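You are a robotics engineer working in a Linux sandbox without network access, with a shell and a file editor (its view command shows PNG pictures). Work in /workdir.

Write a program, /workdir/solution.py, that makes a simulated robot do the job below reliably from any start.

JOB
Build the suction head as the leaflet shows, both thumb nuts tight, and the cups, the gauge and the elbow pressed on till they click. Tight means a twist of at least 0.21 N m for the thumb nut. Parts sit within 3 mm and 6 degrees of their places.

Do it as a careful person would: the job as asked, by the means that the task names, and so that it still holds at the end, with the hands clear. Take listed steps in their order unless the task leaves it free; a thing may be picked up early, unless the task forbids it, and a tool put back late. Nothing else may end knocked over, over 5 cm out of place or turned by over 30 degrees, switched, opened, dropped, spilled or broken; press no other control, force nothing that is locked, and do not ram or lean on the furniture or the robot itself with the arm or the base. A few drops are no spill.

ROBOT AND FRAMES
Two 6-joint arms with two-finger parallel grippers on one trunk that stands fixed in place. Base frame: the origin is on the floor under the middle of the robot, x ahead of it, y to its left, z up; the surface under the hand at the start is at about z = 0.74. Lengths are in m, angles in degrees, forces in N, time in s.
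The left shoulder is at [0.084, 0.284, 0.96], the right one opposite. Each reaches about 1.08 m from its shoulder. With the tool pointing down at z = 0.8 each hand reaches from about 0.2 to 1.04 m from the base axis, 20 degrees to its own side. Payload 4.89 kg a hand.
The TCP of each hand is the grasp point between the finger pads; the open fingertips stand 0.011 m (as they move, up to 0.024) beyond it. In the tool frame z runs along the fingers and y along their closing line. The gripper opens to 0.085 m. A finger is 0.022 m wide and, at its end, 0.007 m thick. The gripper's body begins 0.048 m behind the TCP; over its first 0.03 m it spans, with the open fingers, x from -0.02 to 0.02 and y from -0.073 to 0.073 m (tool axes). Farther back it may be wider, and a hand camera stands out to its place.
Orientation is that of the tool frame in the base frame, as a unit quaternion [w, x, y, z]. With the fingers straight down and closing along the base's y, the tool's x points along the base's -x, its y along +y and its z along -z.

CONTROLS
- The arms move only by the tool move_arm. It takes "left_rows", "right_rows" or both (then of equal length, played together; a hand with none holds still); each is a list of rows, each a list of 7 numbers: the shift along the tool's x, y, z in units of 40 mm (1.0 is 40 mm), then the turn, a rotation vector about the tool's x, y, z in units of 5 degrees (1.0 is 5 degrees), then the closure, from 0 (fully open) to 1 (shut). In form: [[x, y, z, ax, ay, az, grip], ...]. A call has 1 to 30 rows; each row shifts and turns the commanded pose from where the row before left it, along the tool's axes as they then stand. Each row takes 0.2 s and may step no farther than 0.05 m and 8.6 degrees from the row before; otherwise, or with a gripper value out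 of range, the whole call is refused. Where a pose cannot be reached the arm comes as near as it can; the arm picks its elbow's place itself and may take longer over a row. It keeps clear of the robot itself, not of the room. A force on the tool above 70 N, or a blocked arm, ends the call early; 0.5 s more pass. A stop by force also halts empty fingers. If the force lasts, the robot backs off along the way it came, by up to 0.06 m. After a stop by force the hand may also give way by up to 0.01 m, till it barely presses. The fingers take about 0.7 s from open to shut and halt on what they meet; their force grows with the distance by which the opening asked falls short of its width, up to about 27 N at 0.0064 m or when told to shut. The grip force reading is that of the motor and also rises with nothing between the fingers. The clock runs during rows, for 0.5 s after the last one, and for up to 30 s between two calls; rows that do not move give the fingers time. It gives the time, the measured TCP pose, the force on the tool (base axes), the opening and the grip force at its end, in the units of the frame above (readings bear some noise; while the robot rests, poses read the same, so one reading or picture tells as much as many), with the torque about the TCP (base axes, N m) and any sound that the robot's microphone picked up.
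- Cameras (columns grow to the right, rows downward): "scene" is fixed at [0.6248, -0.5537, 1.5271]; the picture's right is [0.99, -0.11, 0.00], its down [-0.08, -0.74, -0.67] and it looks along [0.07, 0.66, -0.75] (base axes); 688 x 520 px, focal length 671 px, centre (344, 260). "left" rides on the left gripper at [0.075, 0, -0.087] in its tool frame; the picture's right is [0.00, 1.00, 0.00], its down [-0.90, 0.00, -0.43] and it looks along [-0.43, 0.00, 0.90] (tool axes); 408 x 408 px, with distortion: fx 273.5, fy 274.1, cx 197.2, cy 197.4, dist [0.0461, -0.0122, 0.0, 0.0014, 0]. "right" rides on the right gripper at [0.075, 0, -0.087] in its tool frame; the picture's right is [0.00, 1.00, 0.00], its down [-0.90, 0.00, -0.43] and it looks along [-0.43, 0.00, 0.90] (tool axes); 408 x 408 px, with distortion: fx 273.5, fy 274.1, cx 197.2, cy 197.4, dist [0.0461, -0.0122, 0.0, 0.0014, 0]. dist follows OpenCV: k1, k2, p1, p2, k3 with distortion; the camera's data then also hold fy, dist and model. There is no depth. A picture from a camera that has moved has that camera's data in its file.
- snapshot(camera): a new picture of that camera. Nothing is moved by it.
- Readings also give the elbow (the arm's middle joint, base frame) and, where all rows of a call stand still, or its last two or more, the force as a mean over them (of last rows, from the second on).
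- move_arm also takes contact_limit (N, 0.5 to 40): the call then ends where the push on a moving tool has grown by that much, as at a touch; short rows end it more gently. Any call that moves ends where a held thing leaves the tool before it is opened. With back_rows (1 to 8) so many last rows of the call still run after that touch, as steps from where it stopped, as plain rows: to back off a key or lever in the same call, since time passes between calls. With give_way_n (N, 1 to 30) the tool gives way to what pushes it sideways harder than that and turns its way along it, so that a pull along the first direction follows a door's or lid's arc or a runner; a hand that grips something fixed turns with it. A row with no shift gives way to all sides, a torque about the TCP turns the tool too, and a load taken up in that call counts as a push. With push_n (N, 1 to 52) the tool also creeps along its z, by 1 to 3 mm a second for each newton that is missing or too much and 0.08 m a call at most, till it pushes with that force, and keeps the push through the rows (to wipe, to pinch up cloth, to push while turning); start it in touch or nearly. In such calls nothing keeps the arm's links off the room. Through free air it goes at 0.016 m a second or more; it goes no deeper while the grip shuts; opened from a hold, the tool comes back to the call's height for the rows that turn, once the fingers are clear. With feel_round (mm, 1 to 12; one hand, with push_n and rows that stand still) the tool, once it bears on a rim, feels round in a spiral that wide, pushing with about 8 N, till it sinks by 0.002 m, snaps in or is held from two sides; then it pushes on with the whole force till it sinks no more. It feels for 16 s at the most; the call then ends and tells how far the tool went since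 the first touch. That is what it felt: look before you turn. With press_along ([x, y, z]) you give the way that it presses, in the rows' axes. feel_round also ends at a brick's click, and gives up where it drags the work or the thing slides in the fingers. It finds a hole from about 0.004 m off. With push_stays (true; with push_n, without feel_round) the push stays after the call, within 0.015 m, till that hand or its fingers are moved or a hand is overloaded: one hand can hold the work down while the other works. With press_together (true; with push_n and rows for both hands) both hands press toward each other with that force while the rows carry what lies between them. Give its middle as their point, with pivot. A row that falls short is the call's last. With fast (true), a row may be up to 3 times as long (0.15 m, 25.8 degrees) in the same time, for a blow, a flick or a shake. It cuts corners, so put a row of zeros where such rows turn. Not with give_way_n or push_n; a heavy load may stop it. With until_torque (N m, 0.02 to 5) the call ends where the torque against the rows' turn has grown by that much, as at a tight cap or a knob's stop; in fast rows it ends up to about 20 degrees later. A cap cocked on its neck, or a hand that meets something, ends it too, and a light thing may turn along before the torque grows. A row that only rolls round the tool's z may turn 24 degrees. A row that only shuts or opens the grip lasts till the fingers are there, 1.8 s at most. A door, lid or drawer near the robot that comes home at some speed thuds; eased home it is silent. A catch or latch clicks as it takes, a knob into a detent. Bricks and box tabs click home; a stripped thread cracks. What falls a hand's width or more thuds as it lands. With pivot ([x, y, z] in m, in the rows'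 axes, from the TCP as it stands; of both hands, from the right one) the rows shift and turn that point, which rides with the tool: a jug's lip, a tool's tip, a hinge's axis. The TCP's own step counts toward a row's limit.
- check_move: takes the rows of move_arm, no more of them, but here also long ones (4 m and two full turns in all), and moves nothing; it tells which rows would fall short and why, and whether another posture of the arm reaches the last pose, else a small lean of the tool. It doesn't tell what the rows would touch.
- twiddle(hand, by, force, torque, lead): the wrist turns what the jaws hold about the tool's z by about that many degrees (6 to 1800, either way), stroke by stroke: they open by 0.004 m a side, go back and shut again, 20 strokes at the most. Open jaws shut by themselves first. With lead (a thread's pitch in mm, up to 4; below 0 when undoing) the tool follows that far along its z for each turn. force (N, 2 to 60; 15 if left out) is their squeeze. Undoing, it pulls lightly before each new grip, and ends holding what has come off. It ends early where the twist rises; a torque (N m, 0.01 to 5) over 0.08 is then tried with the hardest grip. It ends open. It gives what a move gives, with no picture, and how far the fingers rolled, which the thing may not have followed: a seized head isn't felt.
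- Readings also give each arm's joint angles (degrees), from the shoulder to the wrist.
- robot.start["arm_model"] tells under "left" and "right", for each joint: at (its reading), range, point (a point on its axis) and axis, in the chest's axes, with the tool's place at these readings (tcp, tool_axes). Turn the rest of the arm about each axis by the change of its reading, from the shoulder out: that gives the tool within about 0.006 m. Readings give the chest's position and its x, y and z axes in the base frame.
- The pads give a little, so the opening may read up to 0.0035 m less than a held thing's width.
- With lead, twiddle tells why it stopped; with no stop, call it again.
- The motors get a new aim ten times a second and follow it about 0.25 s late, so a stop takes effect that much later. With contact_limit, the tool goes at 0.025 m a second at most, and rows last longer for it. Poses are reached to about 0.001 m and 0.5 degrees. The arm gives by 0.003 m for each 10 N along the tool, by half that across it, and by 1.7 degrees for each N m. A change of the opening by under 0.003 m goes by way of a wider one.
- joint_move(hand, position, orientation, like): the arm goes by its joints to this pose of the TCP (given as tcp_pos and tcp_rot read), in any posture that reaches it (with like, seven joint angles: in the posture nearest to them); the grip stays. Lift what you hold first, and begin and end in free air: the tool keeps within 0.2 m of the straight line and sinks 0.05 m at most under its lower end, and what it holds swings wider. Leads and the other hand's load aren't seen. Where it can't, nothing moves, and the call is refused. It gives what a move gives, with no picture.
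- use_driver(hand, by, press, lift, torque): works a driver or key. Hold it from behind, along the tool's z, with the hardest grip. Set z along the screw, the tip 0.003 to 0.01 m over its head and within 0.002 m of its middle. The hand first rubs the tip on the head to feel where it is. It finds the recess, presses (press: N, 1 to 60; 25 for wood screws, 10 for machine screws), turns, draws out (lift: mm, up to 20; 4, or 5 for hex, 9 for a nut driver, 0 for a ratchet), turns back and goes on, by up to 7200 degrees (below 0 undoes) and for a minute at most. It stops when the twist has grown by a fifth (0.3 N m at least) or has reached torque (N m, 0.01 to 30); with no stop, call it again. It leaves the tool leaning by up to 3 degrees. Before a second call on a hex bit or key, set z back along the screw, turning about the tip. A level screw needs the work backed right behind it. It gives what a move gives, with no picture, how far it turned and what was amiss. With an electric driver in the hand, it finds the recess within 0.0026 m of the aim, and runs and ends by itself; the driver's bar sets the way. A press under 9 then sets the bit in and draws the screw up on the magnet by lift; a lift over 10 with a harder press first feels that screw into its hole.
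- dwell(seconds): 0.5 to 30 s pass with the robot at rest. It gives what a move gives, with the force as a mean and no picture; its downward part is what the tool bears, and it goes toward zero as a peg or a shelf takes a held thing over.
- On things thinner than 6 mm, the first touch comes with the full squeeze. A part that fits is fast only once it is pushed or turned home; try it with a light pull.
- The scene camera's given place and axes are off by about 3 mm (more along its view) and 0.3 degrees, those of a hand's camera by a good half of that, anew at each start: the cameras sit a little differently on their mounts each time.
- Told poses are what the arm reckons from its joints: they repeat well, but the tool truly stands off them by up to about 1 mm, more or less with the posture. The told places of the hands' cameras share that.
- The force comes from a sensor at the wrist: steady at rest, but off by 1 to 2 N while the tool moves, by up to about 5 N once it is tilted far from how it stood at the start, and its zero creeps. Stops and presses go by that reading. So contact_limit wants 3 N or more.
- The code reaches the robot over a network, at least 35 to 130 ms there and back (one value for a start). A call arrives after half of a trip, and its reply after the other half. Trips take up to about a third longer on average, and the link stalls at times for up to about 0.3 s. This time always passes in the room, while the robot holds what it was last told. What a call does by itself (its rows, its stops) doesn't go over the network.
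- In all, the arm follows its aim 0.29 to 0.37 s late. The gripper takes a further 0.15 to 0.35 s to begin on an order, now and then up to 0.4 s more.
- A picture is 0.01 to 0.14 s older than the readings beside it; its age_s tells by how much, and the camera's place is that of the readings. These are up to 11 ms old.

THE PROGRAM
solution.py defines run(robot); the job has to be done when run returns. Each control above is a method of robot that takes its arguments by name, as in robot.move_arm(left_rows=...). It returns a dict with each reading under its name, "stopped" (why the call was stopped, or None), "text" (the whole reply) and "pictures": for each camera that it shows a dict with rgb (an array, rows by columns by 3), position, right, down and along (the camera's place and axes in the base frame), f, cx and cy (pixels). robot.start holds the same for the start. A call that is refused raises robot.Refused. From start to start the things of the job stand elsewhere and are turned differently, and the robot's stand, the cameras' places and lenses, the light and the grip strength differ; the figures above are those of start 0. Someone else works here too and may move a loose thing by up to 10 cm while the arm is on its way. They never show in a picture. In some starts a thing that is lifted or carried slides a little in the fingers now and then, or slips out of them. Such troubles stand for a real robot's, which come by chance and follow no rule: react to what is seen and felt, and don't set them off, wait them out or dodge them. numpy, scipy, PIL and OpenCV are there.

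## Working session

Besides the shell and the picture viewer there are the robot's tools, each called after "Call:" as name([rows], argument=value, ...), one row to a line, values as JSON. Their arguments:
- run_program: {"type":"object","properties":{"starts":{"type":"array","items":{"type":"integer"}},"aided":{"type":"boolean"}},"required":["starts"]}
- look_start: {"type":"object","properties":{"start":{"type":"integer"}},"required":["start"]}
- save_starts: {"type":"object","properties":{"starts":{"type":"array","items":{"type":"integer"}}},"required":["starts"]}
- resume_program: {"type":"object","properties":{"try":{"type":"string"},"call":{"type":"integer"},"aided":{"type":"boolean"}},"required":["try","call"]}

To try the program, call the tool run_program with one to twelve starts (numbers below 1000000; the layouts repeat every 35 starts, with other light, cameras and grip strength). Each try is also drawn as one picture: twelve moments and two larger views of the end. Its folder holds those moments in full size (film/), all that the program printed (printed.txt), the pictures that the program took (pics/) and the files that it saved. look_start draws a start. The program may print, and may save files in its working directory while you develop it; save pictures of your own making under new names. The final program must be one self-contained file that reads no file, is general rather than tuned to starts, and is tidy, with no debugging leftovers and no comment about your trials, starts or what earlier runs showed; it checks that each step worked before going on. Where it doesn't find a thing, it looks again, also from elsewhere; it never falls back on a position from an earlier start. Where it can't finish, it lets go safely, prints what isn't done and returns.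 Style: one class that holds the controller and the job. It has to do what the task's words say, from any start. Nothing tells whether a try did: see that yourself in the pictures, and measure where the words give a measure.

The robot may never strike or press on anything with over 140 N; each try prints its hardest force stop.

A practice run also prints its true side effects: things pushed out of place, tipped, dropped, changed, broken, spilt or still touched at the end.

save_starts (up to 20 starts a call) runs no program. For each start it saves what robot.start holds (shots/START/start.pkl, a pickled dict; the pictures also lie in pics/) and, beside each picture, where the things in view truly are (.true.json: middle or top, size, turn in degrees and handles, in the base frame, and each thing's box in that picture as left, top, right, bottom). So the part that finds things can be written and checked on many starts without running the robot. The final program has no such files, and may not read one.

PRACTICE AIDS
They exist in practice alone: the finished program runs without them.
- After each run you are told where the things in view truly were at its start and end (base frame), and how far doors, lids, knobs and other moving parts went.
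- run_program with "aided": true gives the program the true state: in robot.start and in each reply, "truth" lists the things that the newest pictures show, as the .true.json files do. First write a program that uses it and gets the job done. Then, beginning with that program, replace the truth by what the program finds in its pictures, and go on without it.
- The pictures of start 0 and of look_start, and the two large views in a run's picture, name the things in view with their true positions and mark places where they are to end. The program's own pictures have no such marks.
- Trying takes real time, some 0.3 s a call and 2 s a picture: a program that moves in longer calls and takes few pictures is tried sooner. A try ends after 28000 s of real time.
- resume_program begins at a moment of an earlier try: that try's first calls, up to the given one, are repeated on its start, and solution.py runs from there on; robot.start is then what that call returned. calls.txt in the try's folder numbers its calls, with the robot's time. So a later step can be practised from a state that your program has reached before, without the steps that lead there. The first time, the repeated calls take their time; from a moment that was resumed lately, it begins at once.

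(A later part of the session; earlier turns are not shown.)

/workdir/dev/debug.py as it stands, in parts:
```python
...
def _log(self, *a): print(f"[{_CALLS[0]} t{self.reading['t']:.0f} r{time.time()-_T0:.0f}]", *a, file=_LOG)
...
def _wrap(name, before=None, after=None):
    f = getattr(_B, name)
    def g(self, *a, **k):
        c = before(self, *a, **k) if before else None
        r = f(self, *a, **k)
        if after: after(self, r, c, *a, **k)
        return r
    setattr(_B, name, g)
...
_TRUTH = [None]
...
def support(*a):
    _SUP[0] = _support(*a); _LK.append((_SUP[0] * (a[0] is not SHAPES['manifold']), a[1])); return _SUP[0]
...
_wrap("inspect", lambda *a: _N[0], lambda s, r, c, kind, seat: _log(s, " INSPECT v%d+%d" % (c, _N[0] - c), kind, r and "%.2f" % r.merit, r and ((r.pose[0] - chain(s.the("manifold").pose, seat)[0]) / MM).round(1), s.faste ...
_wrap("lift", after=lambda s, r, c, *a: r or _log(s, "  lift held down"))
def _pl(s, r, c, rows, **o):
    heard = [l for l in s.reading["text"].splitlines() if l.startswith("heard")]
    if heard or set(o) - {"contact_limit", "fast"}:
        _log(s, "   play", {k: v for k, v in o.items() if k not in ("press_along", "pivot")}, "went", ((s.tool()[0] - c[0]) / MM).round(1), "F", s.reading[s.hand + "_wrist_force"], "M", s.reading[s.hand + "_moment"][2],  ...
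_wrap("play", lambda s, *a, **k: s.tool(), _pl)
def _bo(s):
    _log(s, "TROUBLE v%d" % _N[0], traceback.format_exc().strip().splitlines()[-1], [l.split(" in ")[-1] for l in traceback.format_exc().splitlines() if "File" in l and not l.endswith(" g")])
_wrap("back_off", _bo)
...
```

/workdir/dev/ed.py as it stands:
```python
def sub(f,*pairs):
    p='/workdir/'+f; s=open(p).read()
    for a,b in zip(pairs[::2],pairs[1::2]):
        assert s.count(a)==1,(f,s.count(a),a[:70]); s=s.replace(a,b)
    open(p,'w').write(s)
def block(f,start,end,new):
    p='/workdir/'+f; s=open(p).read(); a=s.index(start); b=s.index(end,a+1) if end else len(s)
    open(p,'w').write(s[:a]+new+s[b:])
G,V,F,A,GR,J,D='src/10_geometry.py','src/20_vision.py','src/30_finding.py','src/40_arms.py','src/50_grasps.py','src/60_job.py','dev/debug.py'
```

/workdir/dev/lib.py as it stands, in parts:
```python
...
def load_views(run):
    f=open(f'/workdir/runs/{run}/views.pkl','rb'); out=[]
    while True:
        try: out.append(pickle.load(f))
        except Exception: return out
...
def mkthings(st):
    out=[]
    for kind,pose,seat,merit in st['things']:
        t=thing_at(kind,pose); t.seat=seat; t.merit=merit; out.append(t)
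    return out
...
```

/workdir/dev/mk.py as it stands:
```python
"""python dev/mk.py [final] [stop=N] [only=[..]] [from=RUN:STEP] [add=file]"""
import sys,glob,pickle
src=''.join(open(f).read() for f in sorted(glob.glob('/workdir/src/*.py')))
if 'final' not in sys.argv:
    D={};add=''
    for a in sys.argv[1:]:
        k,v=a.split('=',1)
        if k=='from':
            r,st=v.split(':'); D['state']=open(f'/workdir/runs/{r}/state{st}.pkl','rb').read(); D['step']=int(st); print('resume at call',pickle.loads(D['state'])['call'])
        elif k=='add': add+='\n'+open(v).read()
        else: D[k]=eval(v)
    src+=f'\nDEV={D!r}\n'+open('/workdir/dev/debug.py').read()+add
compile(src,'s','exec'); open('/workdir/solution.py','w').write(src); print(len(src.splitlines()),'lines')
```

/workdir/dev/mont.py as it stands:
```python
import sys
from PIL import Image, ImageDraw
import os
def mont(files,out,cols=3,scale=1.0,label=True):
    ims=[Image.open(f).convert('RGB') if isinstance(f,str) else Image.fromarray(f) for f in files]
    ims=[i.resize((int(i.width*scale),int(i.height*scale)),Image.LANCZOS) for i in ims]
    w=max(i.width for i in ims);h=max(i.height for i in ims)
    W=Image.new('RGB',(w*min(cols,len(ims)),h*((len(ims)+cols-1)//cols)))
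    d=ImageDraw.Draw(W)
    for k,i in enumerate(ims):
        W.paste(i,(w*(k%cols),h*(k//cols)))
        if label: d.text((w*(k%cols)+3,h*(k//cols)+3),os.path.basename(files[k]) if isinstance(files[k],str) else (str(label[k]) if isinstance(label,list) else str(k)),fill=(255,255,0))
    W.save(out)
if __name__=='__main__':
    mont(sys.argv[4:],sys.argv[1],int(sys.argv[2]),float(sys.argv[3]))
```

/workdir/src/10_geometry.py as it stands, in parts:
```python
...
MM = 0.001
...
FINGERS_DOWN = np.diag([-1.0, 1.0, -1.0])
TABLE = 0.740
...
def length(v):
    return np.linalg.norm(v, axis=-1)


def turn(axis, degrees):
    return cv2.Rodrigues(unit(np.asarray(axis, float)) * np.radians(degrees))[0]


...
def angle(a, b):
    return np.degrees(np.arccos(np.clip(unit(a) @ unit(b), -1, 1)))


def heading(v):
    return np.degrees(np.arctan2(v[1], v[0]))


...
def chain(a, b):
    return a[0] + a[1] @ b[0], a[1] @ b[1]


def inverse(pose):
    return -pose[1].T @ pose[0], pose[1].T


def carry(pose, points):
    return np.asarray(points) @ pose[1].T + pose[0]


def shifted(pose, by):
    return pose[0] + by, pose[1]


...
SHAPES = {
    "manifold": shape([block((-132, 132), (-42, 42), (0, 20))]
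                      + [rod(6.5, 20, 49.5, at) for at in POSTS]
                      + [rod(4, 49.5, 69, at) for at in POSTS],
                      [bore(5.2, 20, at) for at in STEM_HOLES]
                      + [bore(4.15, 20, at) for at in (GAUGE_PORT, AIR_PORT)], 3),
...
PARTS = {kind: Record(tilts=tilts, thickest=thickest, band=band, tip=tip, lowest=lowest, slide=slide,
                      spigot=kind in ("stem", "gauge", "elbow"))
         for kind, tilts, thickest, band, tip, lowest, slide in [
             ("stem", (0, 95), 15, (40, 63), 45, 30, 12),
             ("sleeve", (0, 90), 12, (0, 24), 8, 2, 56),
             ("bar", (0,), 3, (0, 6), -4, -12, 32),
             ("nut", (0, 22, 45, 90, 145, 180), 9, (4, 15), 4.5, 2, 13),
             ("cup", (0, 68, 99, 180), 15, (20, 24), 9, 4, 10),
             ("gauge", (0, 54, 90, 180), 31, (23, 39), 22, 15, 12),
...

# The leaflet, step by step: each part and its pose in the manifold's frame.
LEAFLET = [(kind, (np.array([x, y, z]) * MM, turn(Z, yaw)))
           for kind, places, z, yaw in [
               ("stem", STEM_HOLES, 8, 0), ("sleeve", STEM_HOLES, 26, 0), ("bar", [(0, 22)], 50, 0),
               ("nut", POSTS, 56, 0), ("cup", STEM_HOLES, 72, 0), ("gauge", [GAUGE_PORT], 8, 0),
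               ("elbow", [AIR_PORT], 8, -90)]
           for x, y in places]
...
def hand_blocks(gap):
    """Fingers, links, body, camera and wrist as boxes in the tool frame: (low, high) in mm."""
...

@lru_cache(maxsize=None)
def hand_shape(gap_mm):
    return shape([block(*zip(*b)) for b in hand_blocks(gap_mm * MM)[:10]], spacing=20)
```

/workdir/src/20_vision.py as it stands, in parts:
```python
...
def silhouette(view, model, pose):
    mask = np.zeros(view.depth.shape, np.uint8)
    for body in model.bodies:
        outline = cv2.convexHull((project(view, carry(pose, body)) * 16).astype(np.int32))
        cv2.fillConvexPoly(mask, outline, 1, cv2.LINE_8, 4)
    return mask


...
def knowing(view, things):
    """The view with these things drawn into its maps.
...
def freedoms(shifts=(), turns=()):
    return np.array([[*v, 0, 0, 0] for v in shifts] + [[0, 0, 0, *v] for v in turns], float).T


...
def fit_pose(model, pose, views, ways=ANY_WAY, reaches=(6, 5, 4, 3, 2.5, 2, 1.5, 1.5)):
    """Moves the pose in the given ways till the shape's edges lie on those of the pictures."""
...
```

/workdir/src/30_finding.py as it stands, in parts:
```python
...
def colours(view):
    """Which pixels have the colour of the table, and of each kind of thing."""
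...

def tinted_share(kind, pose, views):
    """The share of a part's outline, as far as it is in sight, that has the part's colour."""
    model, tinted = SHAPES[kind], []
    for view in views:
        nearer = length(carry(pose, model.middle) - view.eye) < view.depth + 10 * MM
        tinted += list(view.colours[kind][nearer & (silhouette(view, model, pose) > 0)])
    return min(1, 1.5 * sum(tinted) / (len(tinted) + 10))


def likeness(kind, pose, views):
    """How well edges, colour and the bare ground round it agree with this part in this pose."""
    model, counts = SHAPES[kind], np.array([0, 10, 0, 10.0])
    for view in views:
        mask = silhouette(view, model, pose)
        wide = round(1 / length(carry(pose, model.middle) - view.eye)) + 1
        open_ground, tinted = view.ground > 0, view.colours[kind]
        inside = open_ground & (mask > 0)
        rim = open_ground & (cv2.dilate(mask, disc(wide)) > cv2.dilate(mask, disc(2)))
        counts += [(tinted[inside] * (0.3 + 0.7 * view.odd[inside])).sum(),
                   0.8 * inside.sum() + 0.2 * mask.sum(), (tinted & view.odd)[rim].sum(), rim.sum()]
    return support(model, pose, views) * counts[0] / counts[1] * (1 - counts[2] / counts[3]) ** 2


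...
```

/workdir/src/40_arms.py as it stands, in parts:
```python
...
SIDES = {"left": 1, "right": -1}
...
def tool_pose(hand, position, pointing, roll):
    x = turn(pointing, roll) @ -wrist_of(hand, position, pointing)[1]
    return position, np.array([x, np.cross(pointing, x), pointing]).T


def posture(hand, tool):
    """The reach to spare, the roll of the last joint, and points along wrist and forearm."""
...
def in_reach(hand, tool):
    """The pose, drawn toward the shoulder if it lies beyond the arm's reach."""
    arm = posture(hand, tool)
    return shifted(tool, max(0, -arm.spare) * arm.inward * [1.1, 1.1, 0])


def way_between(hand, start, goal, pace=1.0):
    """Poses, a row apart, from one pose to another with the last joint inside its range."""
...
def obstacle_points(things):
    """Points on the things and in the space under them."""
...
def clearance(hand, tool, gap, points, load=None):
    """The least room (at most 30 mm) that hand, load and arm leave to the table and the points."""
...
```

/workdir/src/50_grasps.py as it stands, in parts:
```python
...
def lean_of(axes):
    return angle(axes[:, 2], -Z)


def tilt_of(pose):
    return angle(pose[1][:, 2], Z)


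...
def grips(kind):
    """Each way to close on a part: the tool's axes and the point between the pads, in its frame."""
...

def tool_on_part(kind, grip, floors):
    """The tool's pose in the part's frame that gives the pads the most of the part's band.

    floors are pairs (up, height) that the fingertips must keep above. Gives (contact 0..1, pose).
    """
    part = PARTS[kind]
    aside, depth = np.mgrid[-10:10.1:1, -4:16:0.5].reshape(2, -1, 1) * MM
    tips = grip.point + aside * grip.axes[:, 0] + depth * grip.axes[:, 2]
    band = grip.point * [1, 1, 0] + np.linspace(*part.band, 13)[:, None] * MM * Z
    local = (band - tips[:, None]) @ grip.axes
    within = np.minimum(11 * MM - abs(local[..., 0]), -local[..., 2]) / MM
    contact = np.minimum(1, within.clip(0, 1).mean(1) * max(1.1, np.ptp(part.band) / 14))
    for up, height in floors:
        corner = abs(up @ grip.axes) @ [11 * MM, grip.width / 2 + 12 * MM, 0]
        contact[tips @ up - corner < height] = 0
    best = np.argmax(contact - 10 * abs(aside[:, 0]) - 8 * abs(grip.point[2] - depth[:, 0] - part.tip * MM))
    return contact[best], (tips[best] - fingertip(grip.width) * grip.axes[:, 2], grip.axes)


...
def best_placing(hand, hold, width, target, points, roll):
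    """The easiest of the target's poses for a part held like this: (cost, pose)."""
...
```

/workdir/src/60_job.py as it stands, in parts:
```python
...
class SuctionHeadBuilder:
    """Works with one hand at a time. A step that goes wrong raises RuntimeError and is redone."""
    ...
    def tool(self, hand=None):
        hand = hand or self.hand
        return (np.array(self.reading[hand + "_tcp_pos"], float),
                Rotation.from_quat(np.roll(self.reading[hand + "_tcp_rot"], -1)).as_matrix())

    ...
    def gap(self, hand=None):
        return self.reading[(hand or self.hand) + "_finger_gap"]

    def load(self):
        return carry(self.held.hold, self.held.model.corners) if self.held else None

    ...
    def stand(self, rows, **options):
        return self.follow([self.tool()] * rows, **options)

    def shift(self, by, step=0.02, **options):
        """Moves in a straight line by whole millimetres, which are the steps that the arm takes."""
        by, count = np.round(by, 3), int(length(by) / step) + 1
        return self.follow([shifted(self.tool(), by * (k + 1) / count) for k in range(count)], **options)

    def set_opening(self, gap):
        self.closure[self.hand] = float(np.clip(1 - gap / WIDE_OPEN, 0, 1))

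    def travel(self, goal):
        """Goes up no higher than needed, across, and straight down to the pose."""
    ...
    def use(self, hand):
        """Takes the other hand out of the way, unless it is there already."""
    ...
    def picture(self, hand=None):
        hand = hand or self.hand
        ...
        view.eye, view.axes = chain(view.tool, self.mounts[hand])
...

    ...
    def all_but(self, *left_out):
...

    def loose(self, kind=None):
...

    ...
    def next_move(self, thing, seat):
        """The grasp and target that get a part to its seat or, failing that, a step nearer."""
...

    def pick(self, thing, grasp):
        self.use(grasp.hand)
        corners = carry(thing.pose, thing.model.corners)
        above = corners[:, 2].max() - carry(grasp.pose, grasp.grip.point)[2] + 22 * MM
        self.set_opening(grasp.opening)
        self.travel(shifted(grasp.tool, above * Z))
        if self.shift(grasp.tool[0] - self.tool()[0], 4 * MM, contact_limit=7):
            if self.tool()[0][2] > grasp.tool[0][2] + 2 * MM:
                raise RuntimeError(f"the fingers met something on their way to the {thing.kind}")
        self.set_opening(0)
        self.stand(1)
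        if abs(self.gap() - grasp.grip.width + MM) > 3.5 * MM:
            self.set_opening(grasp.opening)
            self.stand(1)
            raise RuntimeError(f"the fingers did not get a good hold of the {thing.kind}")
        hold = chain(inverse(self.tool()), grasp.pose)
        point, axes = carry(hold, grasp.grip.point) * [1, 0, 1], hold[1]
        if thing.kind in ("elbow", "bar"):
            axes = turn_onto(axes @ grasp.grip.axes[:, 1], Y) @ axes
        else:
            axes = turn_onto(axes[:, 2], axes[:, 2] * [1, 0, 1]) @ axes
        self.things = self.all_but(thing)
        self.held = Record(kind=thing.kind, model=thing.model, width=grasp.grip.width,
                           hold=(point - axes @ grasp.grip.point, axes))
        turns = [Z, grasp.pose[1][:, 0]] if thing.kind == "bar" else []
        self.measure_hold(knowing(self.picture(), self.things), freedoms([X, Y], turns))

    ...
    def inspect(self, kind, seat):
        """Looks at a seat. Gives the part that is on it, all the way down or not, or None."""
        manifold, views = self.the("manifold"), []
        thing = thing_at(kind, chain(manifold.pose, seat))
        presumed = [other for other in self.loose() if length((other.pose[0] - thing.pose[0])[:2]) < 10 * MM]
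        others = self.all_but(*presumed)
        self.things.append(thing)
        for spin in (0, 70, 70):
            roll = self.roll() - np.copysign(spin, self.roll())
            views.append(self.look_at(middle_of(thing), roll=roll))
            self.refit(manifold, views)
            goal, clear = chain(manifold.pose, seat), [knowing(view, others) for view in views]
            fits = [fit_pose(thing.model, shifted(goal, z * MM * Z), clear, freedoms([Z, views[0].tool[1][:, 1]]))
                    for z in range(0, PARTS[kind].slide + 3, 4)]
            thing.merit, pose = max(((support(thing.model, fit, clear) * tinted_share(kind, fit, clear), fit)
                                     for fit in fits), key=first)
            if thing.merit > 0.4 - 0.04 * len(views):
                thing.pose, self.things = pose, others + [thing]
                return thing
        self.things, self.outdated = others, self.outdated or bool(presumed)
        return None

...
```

```bash
cd /workdir && cat dev/lib.py dev/show.py && python dev/show.py size=400 half=70 "c=(0.562,-0.2065,0.752)" draw=0 013_start30:56,57
```

```text
import sys, glob, pickle, time
sys.path.insert(0,'/workdir/dev')
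from mont import mont
for _f in sorted(glob.glob('/workdir/src/*.py')): 
    pass
exec(compile(''.join(open(f).read() for f in sorted(glob.glob('/workdir/src/*.py'))),'allsrc','exec'))
np.set_printoptions(legacy="1.25",precision=4,suppress=True,linewidth=160)
def rdpose(rd,h):
    q=rd[h+'_tcp_rot']; return np.array(rd[h+'_tcp_pos'],float),Rotation.from_quat([q[1],q[2],q[3],q[0]]).as_matrix()
NOM=(np.array([0.075,0,-0.0873]),np.array([[0,1,0],[-0.9024,0,-0.4309],[-0.4309,0,0.9024]]).T)
def shotview(s):
    v=make_view(s['pic'])
    if s['cam']!='scene':
        v.tool=rdpose(s['rd'],s['cam']); v.gap=s['rd'][s['cam']+'_finger_gap']
        v.eye,v.axes=chain(v.tool,NOM)
        v=knowing(v,[Record(kind='hand',model=hand_shape(round(v.gap/MM)),pose=v.tool)])
    v.colours=colours(v)
    return v
def overlay(v,items,size=400,half=None,gamma=1.0,centre=None):
    """zoomed crop round first item with edges drawn"""
    px=project(v,carry(items[0][1],items[0][0].corners)); c=(px.min(0)+px.max(0))/2 if centre is None else centre
    half=half or np.ptp(px,axis=0).max()/2+10
    k=size/(2*half); M=np.array([[k,0,size/2-k*c[0]],[0,k,size/2-k*c[1]]])
    im=255*(v.rgb/255)**gamma
    im=np.ascontiguousarray(cv2.warpAffine(im,M,(size,size),flags=cv2.INTER_CUBIC).clip(0,255).astype(np.uint8))
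    for (m,p),col in zip(items,itertools.cycle([(255,0,255),(255,255,0),(0,255,255)])):
        for q in visible_edges(v,m,p)[1]:
            cv2.circle(im,tuple(((q*k+M[:,2])*16).astype(int)),12,col,-1,cv2.LINE_AA,4)
    return im
import zlib
def load_views(run):
    f=open(f'/workdir/runs/{run}/views.pkl','rb'); out=[]
    while True:
        try: out.append(pickle.load(f))
        except Exception: return out
def mkview(s,mounts=None):
    rgb=np.frombuffer(zlib.decompress(s['rgb']),np.uint8).reshape(s['shape']); L=s['lens']
    v=make_view(dict(rgb=rgb,right=X,down=Y,along=Z,position=X,f=L[0,0],fy=L[1,1],cx=L[0,2],cy=L[1,2],dist=s['dist']))
    v.hand,v.tool,v.colours=s['cam'],s['tool'],colours(v); v.eye,v.axes=chain(v.tool,(mounts or s['state']['mounts'])[s['cam']])
    return knowing(v,[Record(kind='hand',model=hand_shape(round(s['gap']/MM)),pose=v.tool)])
def mkthings(st):
    out=[]
    for kind,pose,seat,merit in st['things']:
        t=thing_at(kind,pose); t.seat=seat; t.merit=merit; out.append(t)
    return out
def full(s,size=612,extra=(),half=204,centre=None,gamma=1.0,draw=True):
    v=mkview(s); T=mkthings(s['state']); h=s['state']['held']
    items=[(t.model,t.pose) for t in T if t.kind!='leaflet']+list(extra)
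    if h and s['cam']==s['state']['hand']: items.append((SHAPES[h['kind']],chain(v.tool,h['hold'])))
    c=np.array([203.5,203.5]) if centre is None else np.array(centre,float) if len(centre)==2 else project(v,np.array(centre))
    if not draw: v.depth[:]=0
    return overlay(v,items,size,half,gamma,c)
"""python dev/show.py [half=N size=N c=(u,v) draw=0] run:view ..."""
exec(open('/workdir/dev/lib.py').read())
o=dict(half=204,size=500,c=None,draw=1,gamma=1.0,cols=3); ims=[]; lab=[]; C={}
for a in sys.argv[1:]:
    if '=' in a: k,v=a.split('='); o[k]=eval(v); continue
    r,ns=a.split(':'); S=C.setdefault(r,None) or load_views(r); C[r]=S
    for n in ns.split(','): ims.append(full(S[int(n)],o['size'],half=o['half'],centre=o['c'],gamma=o['gamma'],draw=o['draw'])); lab.append(f'{r}:{n}')
mont(ims,'/workdir/v/a.png',o['cols'],1,lab)
```

View /workdir/v/a.png

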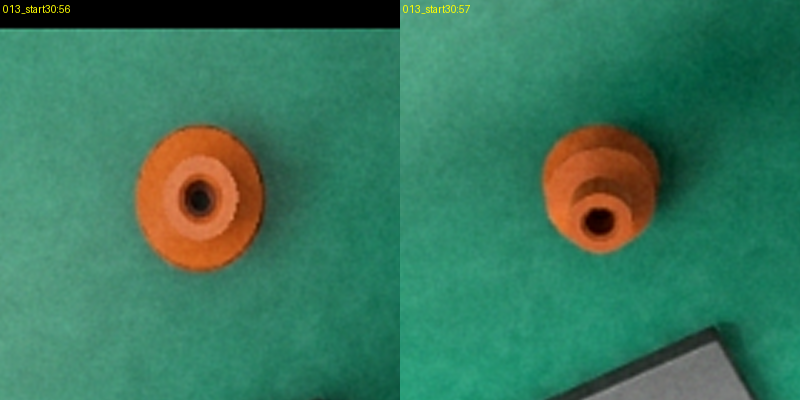

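```bash
cd /workdir && grep -m1 SURVEY runs/012_start30/log.txt | cut -c1-330; cat > dev/plan.py <<'EOF'
exec(open('/workdir/dev/lib.py').read())
def builder(st):
    b=SuctionHeadBuilder.__new__(SuctionHeadBuilder)
    b.things=mkthings(st); b.table=st['table']; b.hand=st['hand']; b.failures=0; b.held=None; b.roll=lambda hand=None:0
    b.chance=np.random.default_rng(0)
    return b
def state(run,k): return pickle.load(open(f'/workdir/runs/{run}/state{k}.pkl','rb'))
def chainplan(b,thing,seat,verbose=True):
    out=[]
    for n in range(6):
        t0=time.time(); g,tg=b.next_move(thing,seat)
        if g is None: out.append(f'NONE({time.time()-t0:.0f}s)'); break
        hold=chain(inverse(g.tool),g.pose)
        c,pose=best_placing(g.hand,hold,g.grip.width,tg,obstacle_points(b.all_but(thing)),0)
        out.append(f"{g.hand[0]} c{g.cost:.1f} {lean_of(g.tool[1]):.0f}>{g.lean:.0f} {'seat' if tg.seat else 'rack' if tg.board else 'table'}/{tilt_of(pose):.0f} ({time.time()-t0:.0f}s)")
        b.last=(g,tg,pose)
        if tg.seat: break
        if 60<tilt_of(pose)<120 and thing.kind!='elbow':
            tl=min(PARTS[thing.kind].tilts,key=lambda t:abs(t-tilt_of(pose)))
            ax=turn(Z,heading(pose[1][:,2]))@turn(Y,tl); pose=np.r_[pose[0][:2],TABLE-(thing.model.corners@ax[2]).min()],ax
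        thing.pose=pose
    return ' | '.join(out)
EOF
cat > /tmp/t.py <<'EOF'
exec(open('/workdir/dev/plan.py').read())
S=load_views('013_start30'); b=builder(S[60]['state']); cup=b.loose('cup')[0]; print(cup.pose)
for pitch in (180,150,140,135,130,125,120):
    g=[g for g in grips('cup') if abs(angle(-g.axes[:,2],Z)-pitch)<.1][0]
    for up in (X,-X):
        c,op=tool_on_part('cup',g,[(-Z,-0.0239+2*MM),(up,-0.0141+2*MM)]); print(pitch,up,round(angle(-g.axes[:,2],up)),c,op[0]/MM)
EOF
python /tmp/t.py
```

```text
[34 t50 r69] SURVEY v18 bar:1.00 sleeve:0.64 sleeve:0.63 sleeve:0.63 cup:0.61 cup:0.58 cup:0.57 sleeve:0.54 stem:0.52 cup:0.51 gauge:0.51 nut:0.49 stem:0.48 stem:0.48 stem:0.48 elbow:0.47/90 nut:0.40 manifold(1.00 [0.7261 0.0141 0.7745] tilt0)
(array([ 0.5621, -0.2065,  0.7639]), array([[-0.9999, -0.0123,  0.    ],
       [-0.0123,  0.9999,  0.    ],
       [-0.    ,  0.    , -1.    ]]))
180 [1. 0. 0.] 90 0.2961538461538454 [-0.      0.     -2.0649]
180 [-1. -0. -0.] 90 0.2961538461538454 [-0.      0.     -2.0649]
150 [1. 0. 0.] 120 0.0 [-5.2825  0.     12.8505]
150 [-1. -0. -0.] 60 0.0 [-5.2825  0.     12.8505]
140 [1. 0. 0.] 130 0.0 [-6.791   0.     13.9068]
140 [-1. -0. -0.] 50 0.0 [-6.791   0.     13.9068]
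135 [1. 0. 0.] 135 0.0 [-7.4705  0.     14.5295]
135 [-1. -0. -0.] 45 0.0 [-7.4705  0.     14.5295]
130 [1. 0. 0.] 140 0.0 [-8.0932  0.     15.209 ]
130 [-1. -0. -0.] 40 0.0 [-8.0932  0.     15.209 ]
125 [1. 0. 0.] 145 0.0 [-8.6543  0.     15.9402]
125 [-1. -0. -0.] 35 0.0 [-8.6543  0.     15.9402]
120 [1. 0. 0.] 150 0.0 [-9.1495  0.     16.7175]
120 [-1. -0. -0.] 30 0.0 [-9.1495  0.     16.7175]
```

```bash
cd /workdir && cat > /tmp/t.py <<'EOF'
exec(open('/workdir/dev/plan.py').read())
for run in ('012_start30','013_start30'):
    S=load_views(run); last=None
    for s in S[:62 if run[2]=='2' else 46]:
        tr=s['truth'] or []
        if isinstance(tr,dict): tr=sum(tr.values(),[])
        c=[(np.round(t['middle'],3).tolist(),t.get('turn')) for t in tr if 'cup' in t['name'] and t['middle'][0]<0.57]
        if c and c!=last: print(run,s['n'],s['state']['call'],c,s['tool'][0]); last=c
print(tr[0])
EOF
python /tmp/t.py; python dev/show.py size=330 half=40 "c=(0.548,-0.123,0.752)" draw=0 012_start30:1,3,5
```

```text
Traceback (most recent call last):
  File "/tmp/t.py", line 7, in <module>
    c=[(np.round(t['middle'],3).tolist(),t.get('turn')) for t in tr if 'cup' in t['name'] and t['middle'][0]<0.57]
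                                                                                              ~^^^^^^^^^^
KeyError: 'middle'
Traceback (most recent call last):
  File "/workdir/dev/show.py", line 7, in <module>
    for n in ns.split(','): ims.append(full(S[int(n)],o['size'],half=o['half'],centre=o['c'],gamma=o['gamma'],draw=o['draw'])); lab.append(f'{r}:{n}')
                                       ~~~~^^^^^^^^^^^^^^^^^^^^^^^^^^^^^^^^^^^^^^^^^^^^^^^^^^^^^^^^^^^^^^^^^^^^^^^^^^^^^^^^^^
  File "<string>", line 52, in full
  File "<string>", line 21, in overlay
IndexError: list index out of range
```

View /workdir/v/a.png

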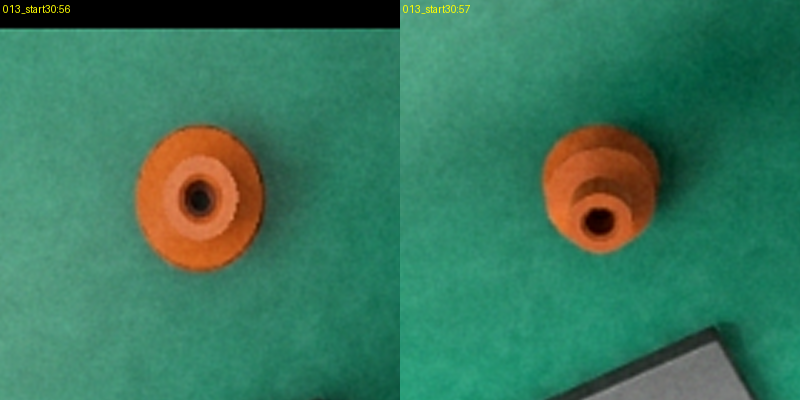

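```bash
cd /workdir && sed -i "s/if t.kind!='leaflet'\]+list(extra)/if t.kind!='leaflet']+list(extra) or [(SHAPES['nut'],(Z*0,EYE))]/" dev/lib.py && cat > /tmp/t.py <<'EOF'
exec(open('/workdir/dev/plan.py').read())
for run in ('012_start30','013_start30'):
    S=load_views(run); last=None
    if run[2]=='2': print(S[3]['truth'][0])
    for s in S[:62 if run[2]=='2' else 46]:
        tr=s['truth'] or []
        pos=lambda t:[v for k,v in t.items() if isinstance(v,(list,tuple)) and len(v)==3][0]
        c=[np.round(pos(t),3).tolist() for t in tr if 'cup' in t['name'] and pos(t)[0]<0.57]
        if c : print(run,s['n'],s['state']['call'],c,s['tool'][0]); last=c
EOF
python /tmp/t.py | tail -22; python dev/show.py size=330 half=40 "c=(0.548,-0.123,0.752)" draw=0 012_start30:1,3,5
```

```text
013_start30 24 343 [[0.548, -0.123, 0.752]] [ 0.7699 -0.0956  0.824 ]
013_start30 25 349 [[0.548, -0.123, 0.752]] [ 0.7704 -0.0954  0.8226]
013_start30 26 365 [[0.548, -0.123, 0.752]] [ 0.7708 -0.0952  0.8787]
013_start30 27 367 [[0.548, -0.123, 0.752]] [0.5748 0.0385 0.8465]
013_start30 28 369 [[0.548, -0.123, 0.752]] [ 0.5769 -0.0357  0.8272]
013_start30 29 375 [[0.548, -0.123, 0.752]] [ 0.5772 -0.0354  0.7733]
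013_start30 30 378 [[0.548, -0.123, 0.752]] [0.7377 0.0832 0.8717]
013_start30 31 386 [[0.548, -0.123, 0.752]] [0.7364 0.084  0.8994]
013_start30 32 388 [[0.548, -0.123, 0.752]] [ 0.7509 -0.1968  0.8576]
013_start30 33 390 [[0.548, -0.123, 0.752]] [ 0.7036 -0.1638  0.8271]
013_start30 34 397 [[0.548, -0.123, 0.752]] [ 0.7023 -0.1653  0.7735]
013_start30 35 400 [[0.548, -0.123, 0.752]] [0.7448 0.0392 0.8703]
013_start30 36 407 [[0.548, -0.123, 0.752]] [0.7449 0.0411 0.8988]
013_start30 37 409 [[0.548, -0.123, 0.752]] [ 0.641  -0.0729  0.847 ]
013_start30 38 411 [[0.548, -0.123, 0.752]] [ 0.6047 -0.1376  0.8268]
013_start30 39 416 [[0.562, -0.206, 0.752]] [ 0.6054 -0.137   0.7731]
013_start30 40 419 [[0.562, -0.206, 0.752]] [ 0.7538 -0.0017  0.8707]
013_start30 41 426 [[0.562, -0.206, 0.752]] [ 0.7524 -0.0032  0.8994]
013_start30 42 428 [[0.562, -0.206, 0.752]] [ 0.5792 -0.1916  0.8477]
013_start30 43 430 [[0.562, -0.206, 0.752]] [ 0.5485 -0.1227  0.827 ]
013_start30 44 435 [[0.562, -0.206, 0.752]] [0.5596 0.1005 0.9896]
013_start30 45 436 [[0.562, -0.206, 0.752]] [ 0.5607 -0.5004  0.9903]
```

View /workdir/v/a.png

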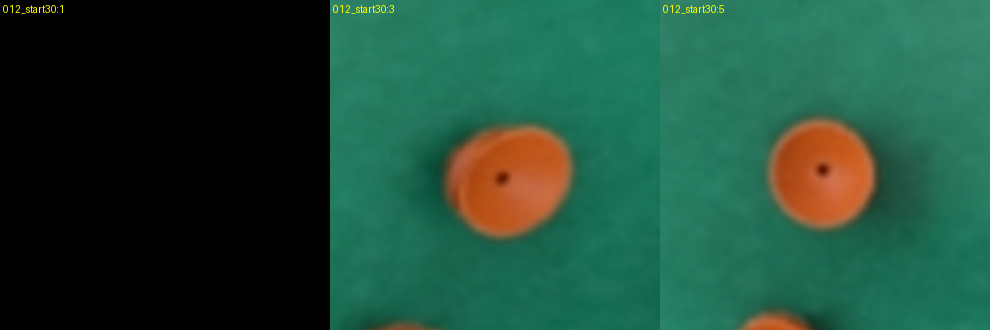

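```bash
cd /workdir && cat > /tmp/t.py <<'EOF'
exec(open('/workdir/dev/plan.py').read())
S=load_views('013_start30'); st=S[38]['state']; T=mkthings(st)
cup=[t for t in T if t.kind=='cup' and t.pose[0][0]<0.56]; pts=obstacle_points(cup); allp=obstacle_points(T)
def trav(hand,start,goal,gap):
    for level in np.arange(min(start[0][2], goal[0][2]), 1.25, 0.02):
        a, b = (in_reach(hand, shifted(end, max(0, level - end[0][2]) * Z)) for end in (start, goal))
        if all(clearance(hand, pose, gap, allp) > 12 * MM for pose in [a] + way_between(hand, a, b, 0.5)[::-1]): break
    way=sum([way_between(hand,*l) for l in ((start,a),(a,b),(b,goal))],[])
    out=[]
    for p in way:
        bx=hand_blocks(gap)*MM; l=carry(inverse(p),pts)[:,None]
        out.append(round(1000*length(np.maximum(np.maximum(bx[:,0]-l,l-bx[:,1]),0)).min()))
    print(hand,level,out,posture(hand,goal).roll)
aside=lambda h:tool_pose(h,np.array([0.36,0.52*SIDES[h],1.0]),-Z,0)
trav('right',S[38]['tool'],aside('right'),.085)
trav('left',aside('left'),shifted(S[39]['tool'],.024*Z),.042)
EOF
python /tmp/t.py; sed -n 410,417p runs/013_start30/calls.txt
```

```text
right 0.8268 [52, 63, 74, 90, 110, 133, 157, 182, 208, 235, 262, 289, 318, 347, 376, 405, 436, 436] 9.416924640848782e-16
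left 0.7971 [653, 609, 567, 525, 483, 440, 398, 356, 314, 273, 233, 193, 152, 112, 75, 44, 24, 34, 34] -6.159561902559761
410 652.8 s move_arm
411 652.8 s snapshot
412 657.6 s move_arm
413 662.0 s move_arm
414 664.0 s move_arm
415 666.0 s move_arm
416 666.1 s snapshot
417 667.8 s move_arm
```

```bash
cd /workdir && cat > dev/x2.py <<'EOF'
def experiment(b):
    def cups(tag):
        b.picture()
        pos = lambda t: [v for k, v in t.items() if isinstance(v, (list, tuple)) and len(v) == 3][0]
        print(tag, b.tool()[0], [pos(t) for t in _TRUTH[0] if "cup" in t["name"] and pos(t)[0] < 0.65])
    b.hand = "left"; b.closure = dict(left=0.0, right=0.0)
    b.set_opening(0.042)
    b.hand = "right"; cups("right"); b.hand = "left"
    b.travel(tool_pose("left", np.array([0.6054, -0.137, 0.88]), -Z, -6.2)); cups("high")
    b.shift(-0.083 * Z, 0.01); cups("over")
    b.shift(-0.024 * Z, 0.004, contact_limit=7); cups("down")
    b.set_opening(0); b.stand(1); cups("shut")
EOF
python dev/mk.py from=013_start30:13 add=dev/x2.py
```

```text
resume at call 407
1639 lines
```

Call:
resume_program(try="013_start30", call=412, aided=true)

```text
start 30: the program ran to its end; ended at 670 s after 13 calls; force stops 0; side effects: none; picture: runs/014_start30/film.png
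truly, at the start (base frame, m): vacuum manifold middle [0.726, 0.014, 0.774], turned -80.0 degrees; brass stem middle [0.626, 0.268, 0.783], turned -84.0 degrees; nylon sleeve middle [0.727, -0.434, 0.752], turned -20.0 degrees; brass stem middle [0.632, 0.208, 0.783], turned -84.0 degrees; nylon sleeve middle [0.632, -0.439, 0.752], turned -155.0 degrees; brass stem middle [0.685, 0.274, 0.783], turned -84.0 degrees; nylon sleeve middle [0.892, -0.075, 0.752], turned -150.0 degrees; brass stem middle [0.692, 0.214, 0.783], turned -84.0 degrees; nylon sleeve middle [0.875, -0.216, 0.752], turned -139.0 degrees; clamp bar middle [0.835, 0.0, 0.757], turned -90.0 degrees; suction cup middle [0.577, -0.036, 0.752], turned -10.0 degrees; suction cup middle [0.548, -0.123, 0.752], turned 5.0 degrees; suction cup middle [0.604, -0.138, 0.752], turned -140.0 degrees; suction cup middle [0.703, -0.165, 0.752], turned 53.0 degrees; thumb nut middle [0.784, -0.431, 0.747], turned -54.0 degrees; thumb nut middle [0.854, -0.342, 0.747], turned 11.0 degrees
truly, at the end (base frame, m): vacuum manifold middle [0.727, 0.015, 0.774], turned -80.0 degrees; brass stem middle [0.76, -0.046, 0.784], turned -78.0 degrees; brass stem middle [0.752, -0.003, 0.784], turned -96.0 degrees; clamp bar middle [0.749, 0.019, 0.793], turned -80.0 degrees; suction cup middle [0.737, 0.083, 0.824], turned 0.0 degrees; suction cup middle [0.548, -0.123, 0.752], turned 5.0 degrees; suction cup middle [0.553, -0.202, 0.751], turned -99.0 degrees; suction cup middle [0.745, 0.04, 0.824], turned 108.0 degrees; thumb nut middle [0.769, -0.095, 0.803], turned -51.0 degrees; thumb nut middle [0.728, 0.133, 0.803], turned 29.0 degrees; air elbow middle [0.752, 0.395, 0.747], turned 10.0 degrees; peg board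 middle [0.71, -0.283, 0.747], turned -90.0 degrees; bar rest middle [0.835, 0.0, 0.747], turned -90.0 degrees; stem holder middle [0.688, 0.244, 0.749], turned -84.0 degrees
right [ 0.3597 -0.5198  0.9997] [[0.548, -0.123, 0.752]]
high [ 0.6057 -0.137   0.8802] [[0.548, -0.123, 0.752], [0.604, -0.138, 0.752]]
over [ 0.6058 -0.1377  0.7975] [[0.548, -0.123, 0.752], [0.553, -0.202, 0.751]]
down [ 0.6058 -0.1373  0.7737] [[0.548, -0.123, 0.752], [0.553, -0.202, 0.751]]
shut [ 0.6057 -0.1372  0.7736] [[0.548, -0.123, 0.752], [0.553, -0.202, 0.751]]
```

```bash
cd /workdir && cat > /tmp/p.py <<'EOF'
exec(open('/workdir/dev/ed.py').read())
sub(G,'(0, 22, 45, 90, 145, 180)','(0, 22, 45, 90, 180)','(0, 68, 99, 180)','(0, 67, 81, 180)')
block(GR,'@lru_cache(maxsize=None)\ndef grips','def tool_on_part','''@lru_cache(maxsize=None)
def grips(kind):
    """Each way to close on a part: the tool's axes and the point between the pads, in its frame."""
    if kind == "elbow":
        sides = [(0, 0, 0, 14), (180, 0, 0, 14), (90, 0, 7.15, 28.3), (270, 0, 7.15, 28.3)]
    elif kind == "bar":
        sides = [(0, cant, x, 24) for cant in range(-15, 16, 3) for x in (-44, 0, 44)]
    else:
        sides = [(0, 0, 0, {"stem": 8, "sleeve": 16, "nut": 28, "cup": 28, "gauge": 40}[kind])]
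    found = []
    for (spin, cant, x, width), pitch in itertools.product(sides, range(-180, 180, 5)):
        band, width = BELLOWS if kind == "cup" and abs(pitch) > 110 else (PARTS[kind].band, width)
        found.append(Record(axes=turn(Z, spin) @ turn(X, cant) @ FINGERS_DOWN @ turn(Y, pitch),
                            point=np.array([x, 0, np.mean(band)]) * MM, band=band, width=width * MM,
                            cost=(cant / 7) ** 2 + abs(x) / 50))
    return found


''')
sub(GR,'np.linspace(*part.band, 13)','np.linspace(*grip.band, 13)','np.ptp(part.band)','np.ptp(grip.band)')
sub(G,'''
# The leaflet, step''','''BELLOWS = (11, 14), 24.6  # the band and the width by which a cup is taken from behind

# The leaflet, step''')
block(J,'    def pick','        self.set_opening(0)\n        self.stand(1)\n        if abs(self.gap() - grasp','''    def pick(self, thing, grasp):
        """Closes the fingers on a part, after a last look from just above it."""
        self.use(grasp.hand)
        corners = carry(thing.pose, thing.model.corners)
        above = corners[:, 2].max() - carry(grasp.pose, grasp.grip.point)[2] + 22 * MM
        self.set_opening(grasp.opening)
        self.travel(shifted(grasp.tool, above * Z))
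        views = [knowing(self.picture(), self.all_but(thing))]
        pose = fit_pose(thing.model, grasp.pose, views, freedoms([X, Y]))
        if presence(thing.kind, pose, views) < 0.25:
            raise RuntimeError(f"the {thing.kind} has been moved")
        tool = shifted(grasp.tool, pose[0] - grasp.pose[0])
        if self.shift(tool[0] - self.tool()[0], 4 * MM, contact_limit=7):
            if self.tool()[0][2] > tool[0][2] + 2 * MM:
                raise RuntimeError(f"the fingers met something on their way to the {thing.kind}")
''')
sub(J,'''            self.set_opening(grasp.opening)
            self.stand(1)
            raise''','''            raise''','hold = chain(inverse(self.tool()), grasp.pose)','hold = chain(inverse(self.tool()), pose)',
'''            thing.merit, pose = max(((support(thing.model, fit, clear) * tinted_share(kind, fit, clear), fit)
                                     for fit in fits), key=first)''','''            thing.merit, pose = max(((presence(kind, fit, clear), fit) for fit in fits), key=first)''')
block(F,'def tinted_share','def likeness','''def presence(kind, pose, views):
    """How well edges and colour bear out this part in this pose, as far as it is in sight."""
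    model, tinted = SHAPES[kind], []
    for view in views:
        nearer = length(carry(pose, model.middle) - view.eye) < view.depth + 10 * MM
        tinted += list(view.colours[kind][nearer & (silhouette(view, model, pose) > 0)])
    return support(model, pose, views) * min(1, 1.5 * np.sum(tinted) / (len(tinted) + 10))


''')
sub(D,'_wrap("lift"','''_presence = presence; _PR = [0]
def presence(*a):
    _PR[0] = _presence(*a); return _PR[0]
_wrap("pick", after=lambda s, r, c, t, g: _log(s, "  picked pres %.2f" % _PR[0], ((s.tool()[0] - g.tool[0]) / MM).round(1)))
_wrap("lift"''', '''_log(s, "TROUBLE v%d" % _N[0],''','''_log(s, "TROUBLE v%d pres%.2f" % (_N[0], _PR[0]),''',
'''if heard or set(o) - {"contact_limit", "fast"}:''','''if heard or set(o) - {"contact_limit", "fast", "until_torque"} or ("until_torque" in o and r):''')
sub(D,'def _bo(s):','''_TW = []
_wrap("twist", after=lambda s, r, c: _TW.append(round(r, 2)))
_wrap("tighten", lambda *a: _TW.clear(), lambda s, r, c, ce, idle, n: _log(s, "  tighten", r, "idle %.2f" % idle, _TW))
def _bo(s):''')
EOF
python /tmp/p.py; cat > /tmp/t.py <<'EOF'
exec(open('/workdir/dev/plan.py').read())
S=load_views('013_start30'); b=builder(S[60]['state'])
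for k in (14,15,16): print(LEAFLET[k][0],chainplan(b,b.loose(LEAFLET[k][0])[0],LEAFLET[k][1]))
EOF
python /tmp/t.py; python dev/mk.py from=013_start30:14
```

```text
cup l c4.5 45>45 table/90 (0s) | r c3.7 41>40 table/0 (0s) | r c0.1 0>0 seat/0 (0s)
gauge r c0.0 0>0 seat/0 (0s)
elbow l c6.6 60>30 rack/0 (0s) | l c0.1 0>0 seat/0 (0s)
resume at call 426
1639 lines
```

Call:
resume_program(try="013_start30", call=426, aided=true)

```text
start 30: the program ran to its end; ended at 839 s after 104 calls; force stops 0; side effects: none; picture: runs/015_start30/film.png
truly, at the start (base frame, m): vacuum manifold middle [0.726, 0.014, 0.774], turned -80.0 degrees; brass stem middle [0.626, 0.268, 0.783], turned -84.0 degrees; nylon sleeve middle [0.727, -0.434, 0.752], turned -20.0 degrees; brass stem middle [0.632, 0.208, 0.783], turned -84.0 degrees; nylon sleeve middle [0.632, -0.439, 0.752], turned -155.0 degrees; brass stem middle [0.685, 0.274, 0.783], turned -84.0 degrees; nylon sleeve middle [0.892, -0.075, 0.752], turned -150.0 degrees; brass stem middle [0.692, 0.214, 0.783], turned -84.0 degrees; nylon sleeve middle [0.875, -0.216, 0.752], turned -139.0 degrees; clamp bar middle [0.835, 0.0, 0.757], turned -90.0 degrees; suction cup middle [0.577, -0.036, 0.752], turned -10.0 degrees; suction cup middle [0.548, -0.123, 0.752], turned 5.0 degrees; suction cup middle [0.604, -0.138, 0.752], turned -140.0 degrees; suction cup middle [0.703, -0.165, 0.752], turned 53.0 degrees; thumb nut middle [0.784, -0.431, 0.747], turned -54.0 degrees; thumb nut middle [0.854, -0.342, 0.747], turned 11.0 degrees
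truly, at the end (base frame, m): vacuum manifold middle [0.727, 0.015, 0.774], turned -80.0 degrees; clamp bar middle [0.749, 0.019, 0.793], turned -80.0 degrees; suction cup middle [0.736, 0.083, 0.824], turned 0.0 degrees; suction cup middle [0.76, -0.046, 0.824], turned -92.0 degrees; suction cup middle [0.752, -0.003, 0.824], turned -160.0 degrees; suction cup middle [0.745, 0.04, 0.824], turned 108.0 degrees; thumb nut middle [0.769, -0.095, 0.803], turned -50.0 degrees; thumb nut middle [0.727, 0.133, 0.803], turned 29.0 degrees; vacuum gauge middle [0.697, 0.054, 0.768], turned 4.0 degrees; air elbow middle [0.752, 0.395, 0.747], turned 10.0 degrees; stem holder middle [0.688, 0.244, 0.749], turned -84.0 degrees; bar rest middle [0.835, 0.0, 0.747], turned -90.0 degrees
Trying again: no cup is where it can be taken.
```

```bash
cd /workdir && cut -c1-230 runs/015_start30/log.txt | head -120
```

```text
[429 t679 r16] == STEP 14 cup
[433 t682 r19]  examine v2 left None None new: []
[433 t682 r19] TROUBLE v2 pres0.00 RuntimeError: no cup is where it can be taken ['install', 'advance', 'fetch']
[454 t700 r51] SURVEY v14 cup:0.55/180 gauge:0.46 elbow:0.43/90 manifold(1.00 [0.7269 0.0149 0.7745] tilt0)
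[459 t725 r61]  examine v16 left cup(0.60 [ 0.5619 -0.2068  0.752 ] tilt180) [-0.2 -1.3  0. ] new: []
[459 t725 r61]  move right cost 4.55 lean 45->45 open 0.039 to table
[465 t737 r68]   hold v17 d [-0.89  0.3   0.89] [ 0. -0.  0.] sup 0.62 gap 26.0
[465 t737 r68]   picked pres 0.64 [2.7 1.1 0.5]
[468 t746 r73]   lowered [-0.16  0.04 -1.11] [-1.1, -0.7, -3.7] 
[474 t752 r78]  examine v20 right cup(0.64 [ 0.6215 -0.073   0.7511] tilt67) [ 1.7  6.9 -1.9] new: []
[474 t752 r78]  move right cost 2.59 lean 37->30 open 0.042 to table
[479 t759 r82]   hold v21 d [-2.13  0.24  1.59] [-0. -0. -0.] sup 0.51 gap 27.2
[479 t759 r82]   picked pres 0.75 [-0.   1.1 -0.1]
[482 t766 r87]   lowered [-0.14  0.55 -0.85] [-0.9, -2.3, -1.7] 
[488 t772 r92]  examine v24 right cup(0.68 [ 0.6204 -0.0776  0.752 ] tilt0) [0.5 1.8 0.8] new: []
[488 t772 r92]  move left cost 0.05 lean 0->0 open 0.042 to seat
[494 t785 r99]   hold v25 d [ 0.16 -0.15  0.  ] [ 0. -0. -0.] sup 0.70 gap 27.6
[494 t785 r99]   picked pres 0.77 [0.2 0.1 1.1]
[497 t790 r102]   hold v26 d [-0.   -0.08 -0.79] [ 0.  0. -0.] sup 0.71 gap 27.2
[497 t790 r102]   refit v26 manifold [-0.2  -0.59] -0.04 sup 0.91
[499 t792 r104]   lined [-0.27 -0.25 13.79] [0.06 0.24 0.21]
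[500 t794 r107]    play {'contact_limit': 5} went [  0.2   0.7 -13.6] F [2.1, 0.8, 0.9] M -0.01 stopped in row 8 (left hand): the force on the tool changed by as much as was asked; the commanded pose now li ['heard: snap']
[500 t794 r107]   lowered [0.19 0.55 0.19] [2.1, 0.8, 0.9] stop
[504 t799 r110]   refit v27 manifold [ 0.06 -0.27] 0.01 sup 0.77
[504 t799 r110]  INSPECT v27+1 cup 0.81 [0.1 0.1 0. ] True
[504 t799 r110] == STEP 15 gauge
[508 t802 r113]  examine v30 left gauge(0.47 [0.5686 0.0377 0.7598] tilt0) [ 0.  -0.4  0. ] new: []
[508 t802 r113]  move right cost 0.05 lean 0->0 open 0.054 to seat
[514 t815 r120]   hold v31 d [ 0.2   0.26 -0.  ] [ 0. -0. -0.] sup 0.56 gap 39.6
[514 t815 r120]   picked pres 0.56 [1.6 0.9 0.3]
[517 t820 r124]   hold v32 d [ 0.   -0.18  0.76] [-0. -0.  0.] sup 0.53 gap 39.6
[517 t820 r124]   refit v32 manifold [0.83 1.3 ] -0.2 sup 0.68
[519 t821 r125]   lined [-0.49 -0.64 16.34] [ 0.13 -0.16  0.16]
[520 t824 r128]   lowered [-0.18 -0.12  0.34] [0.1, -3.0, 2.6] 
[521 t826 r131]    play {'push_n': 12} went [ 0.2 -0.2 -1.1] F [-1.7, -3.8, 11.3] M 0.01  ['heard: snap']
[525 t830 r134]   refit v33 manifold [-0.61 -0.14] 0.17 sup 0.66
[525 t830 r134]  INSPECT v33+1 gauge 0.61 [ 0.  -0.2  1.2] True
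[525 t830 r134] == STEP 16 elbow
[530 t839 r140]  examine v36 left elbow(0.43 [0.7524 0.3935 0.7479] tilt87) [-0.   0.6  0.9] new: []
Traceback (most recent call last):
  File "solution.py", line 1636, in run
    (experiment if "experiment" in globals() else _B.build)(b)
    ~~~~~~~~~~~~~~~~~~~~~~~~~~~~~~~~~~~~~~~~~~~~~~~~~~~~~~~^^^
  File "solution.py", line 1537, in build
    if not self.install(kind, seat):
           ~~~~~~~~~~~~^^^^^^^^^^^^
  File "solution.py", line 1630, in <lambda>
    _B.install = lambda s, kind, seat: [i for i, x in enumerate(LEAFLET) if x[1] is seat][0] < DEV["step"] or inst(s, kind, seat)
                                                                                                              ~~~~^^^^^^^^^^^^^^^
  File "solution.py", line 1561, in g
    r = f(self, *a, **k)
  File "solution.py", line 1504, in install
    if self.advance(kind, seat):
       ~~~~~~~~~~~~^^^^^^^^^^^^
  File "solution.py", line 1482, in advance
    self.deliver(self.fetch(kind, seat))
                 ~~~~~~~~~~^^^^^^^^^^^^
  File "solution.py", line 1258, in fetch
    grasp, target = self.next_move(thing, seat) if thing.kind == kind else (None, None)
                    ~~~~~~~~~~~~~~^^^^^^^^^^^^^
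  File "solution.py", line 1561, in g
    r = f(self, *a, **k)
  File "solution.py", line 1237, in next_move
    target = step(thing)
  File "solution.py", line 1199, in upright_target
    if length((others - hole)[:, :2]).min() > 22 * MM], rack, 12 * MM, lean=46, care=1.5)
       ~~~~~~~~~~~~~~~~~~~~~~~~~~~~~~~~~~^^
ValueError: zero-size array to reduction operation minimum which has no identity
```

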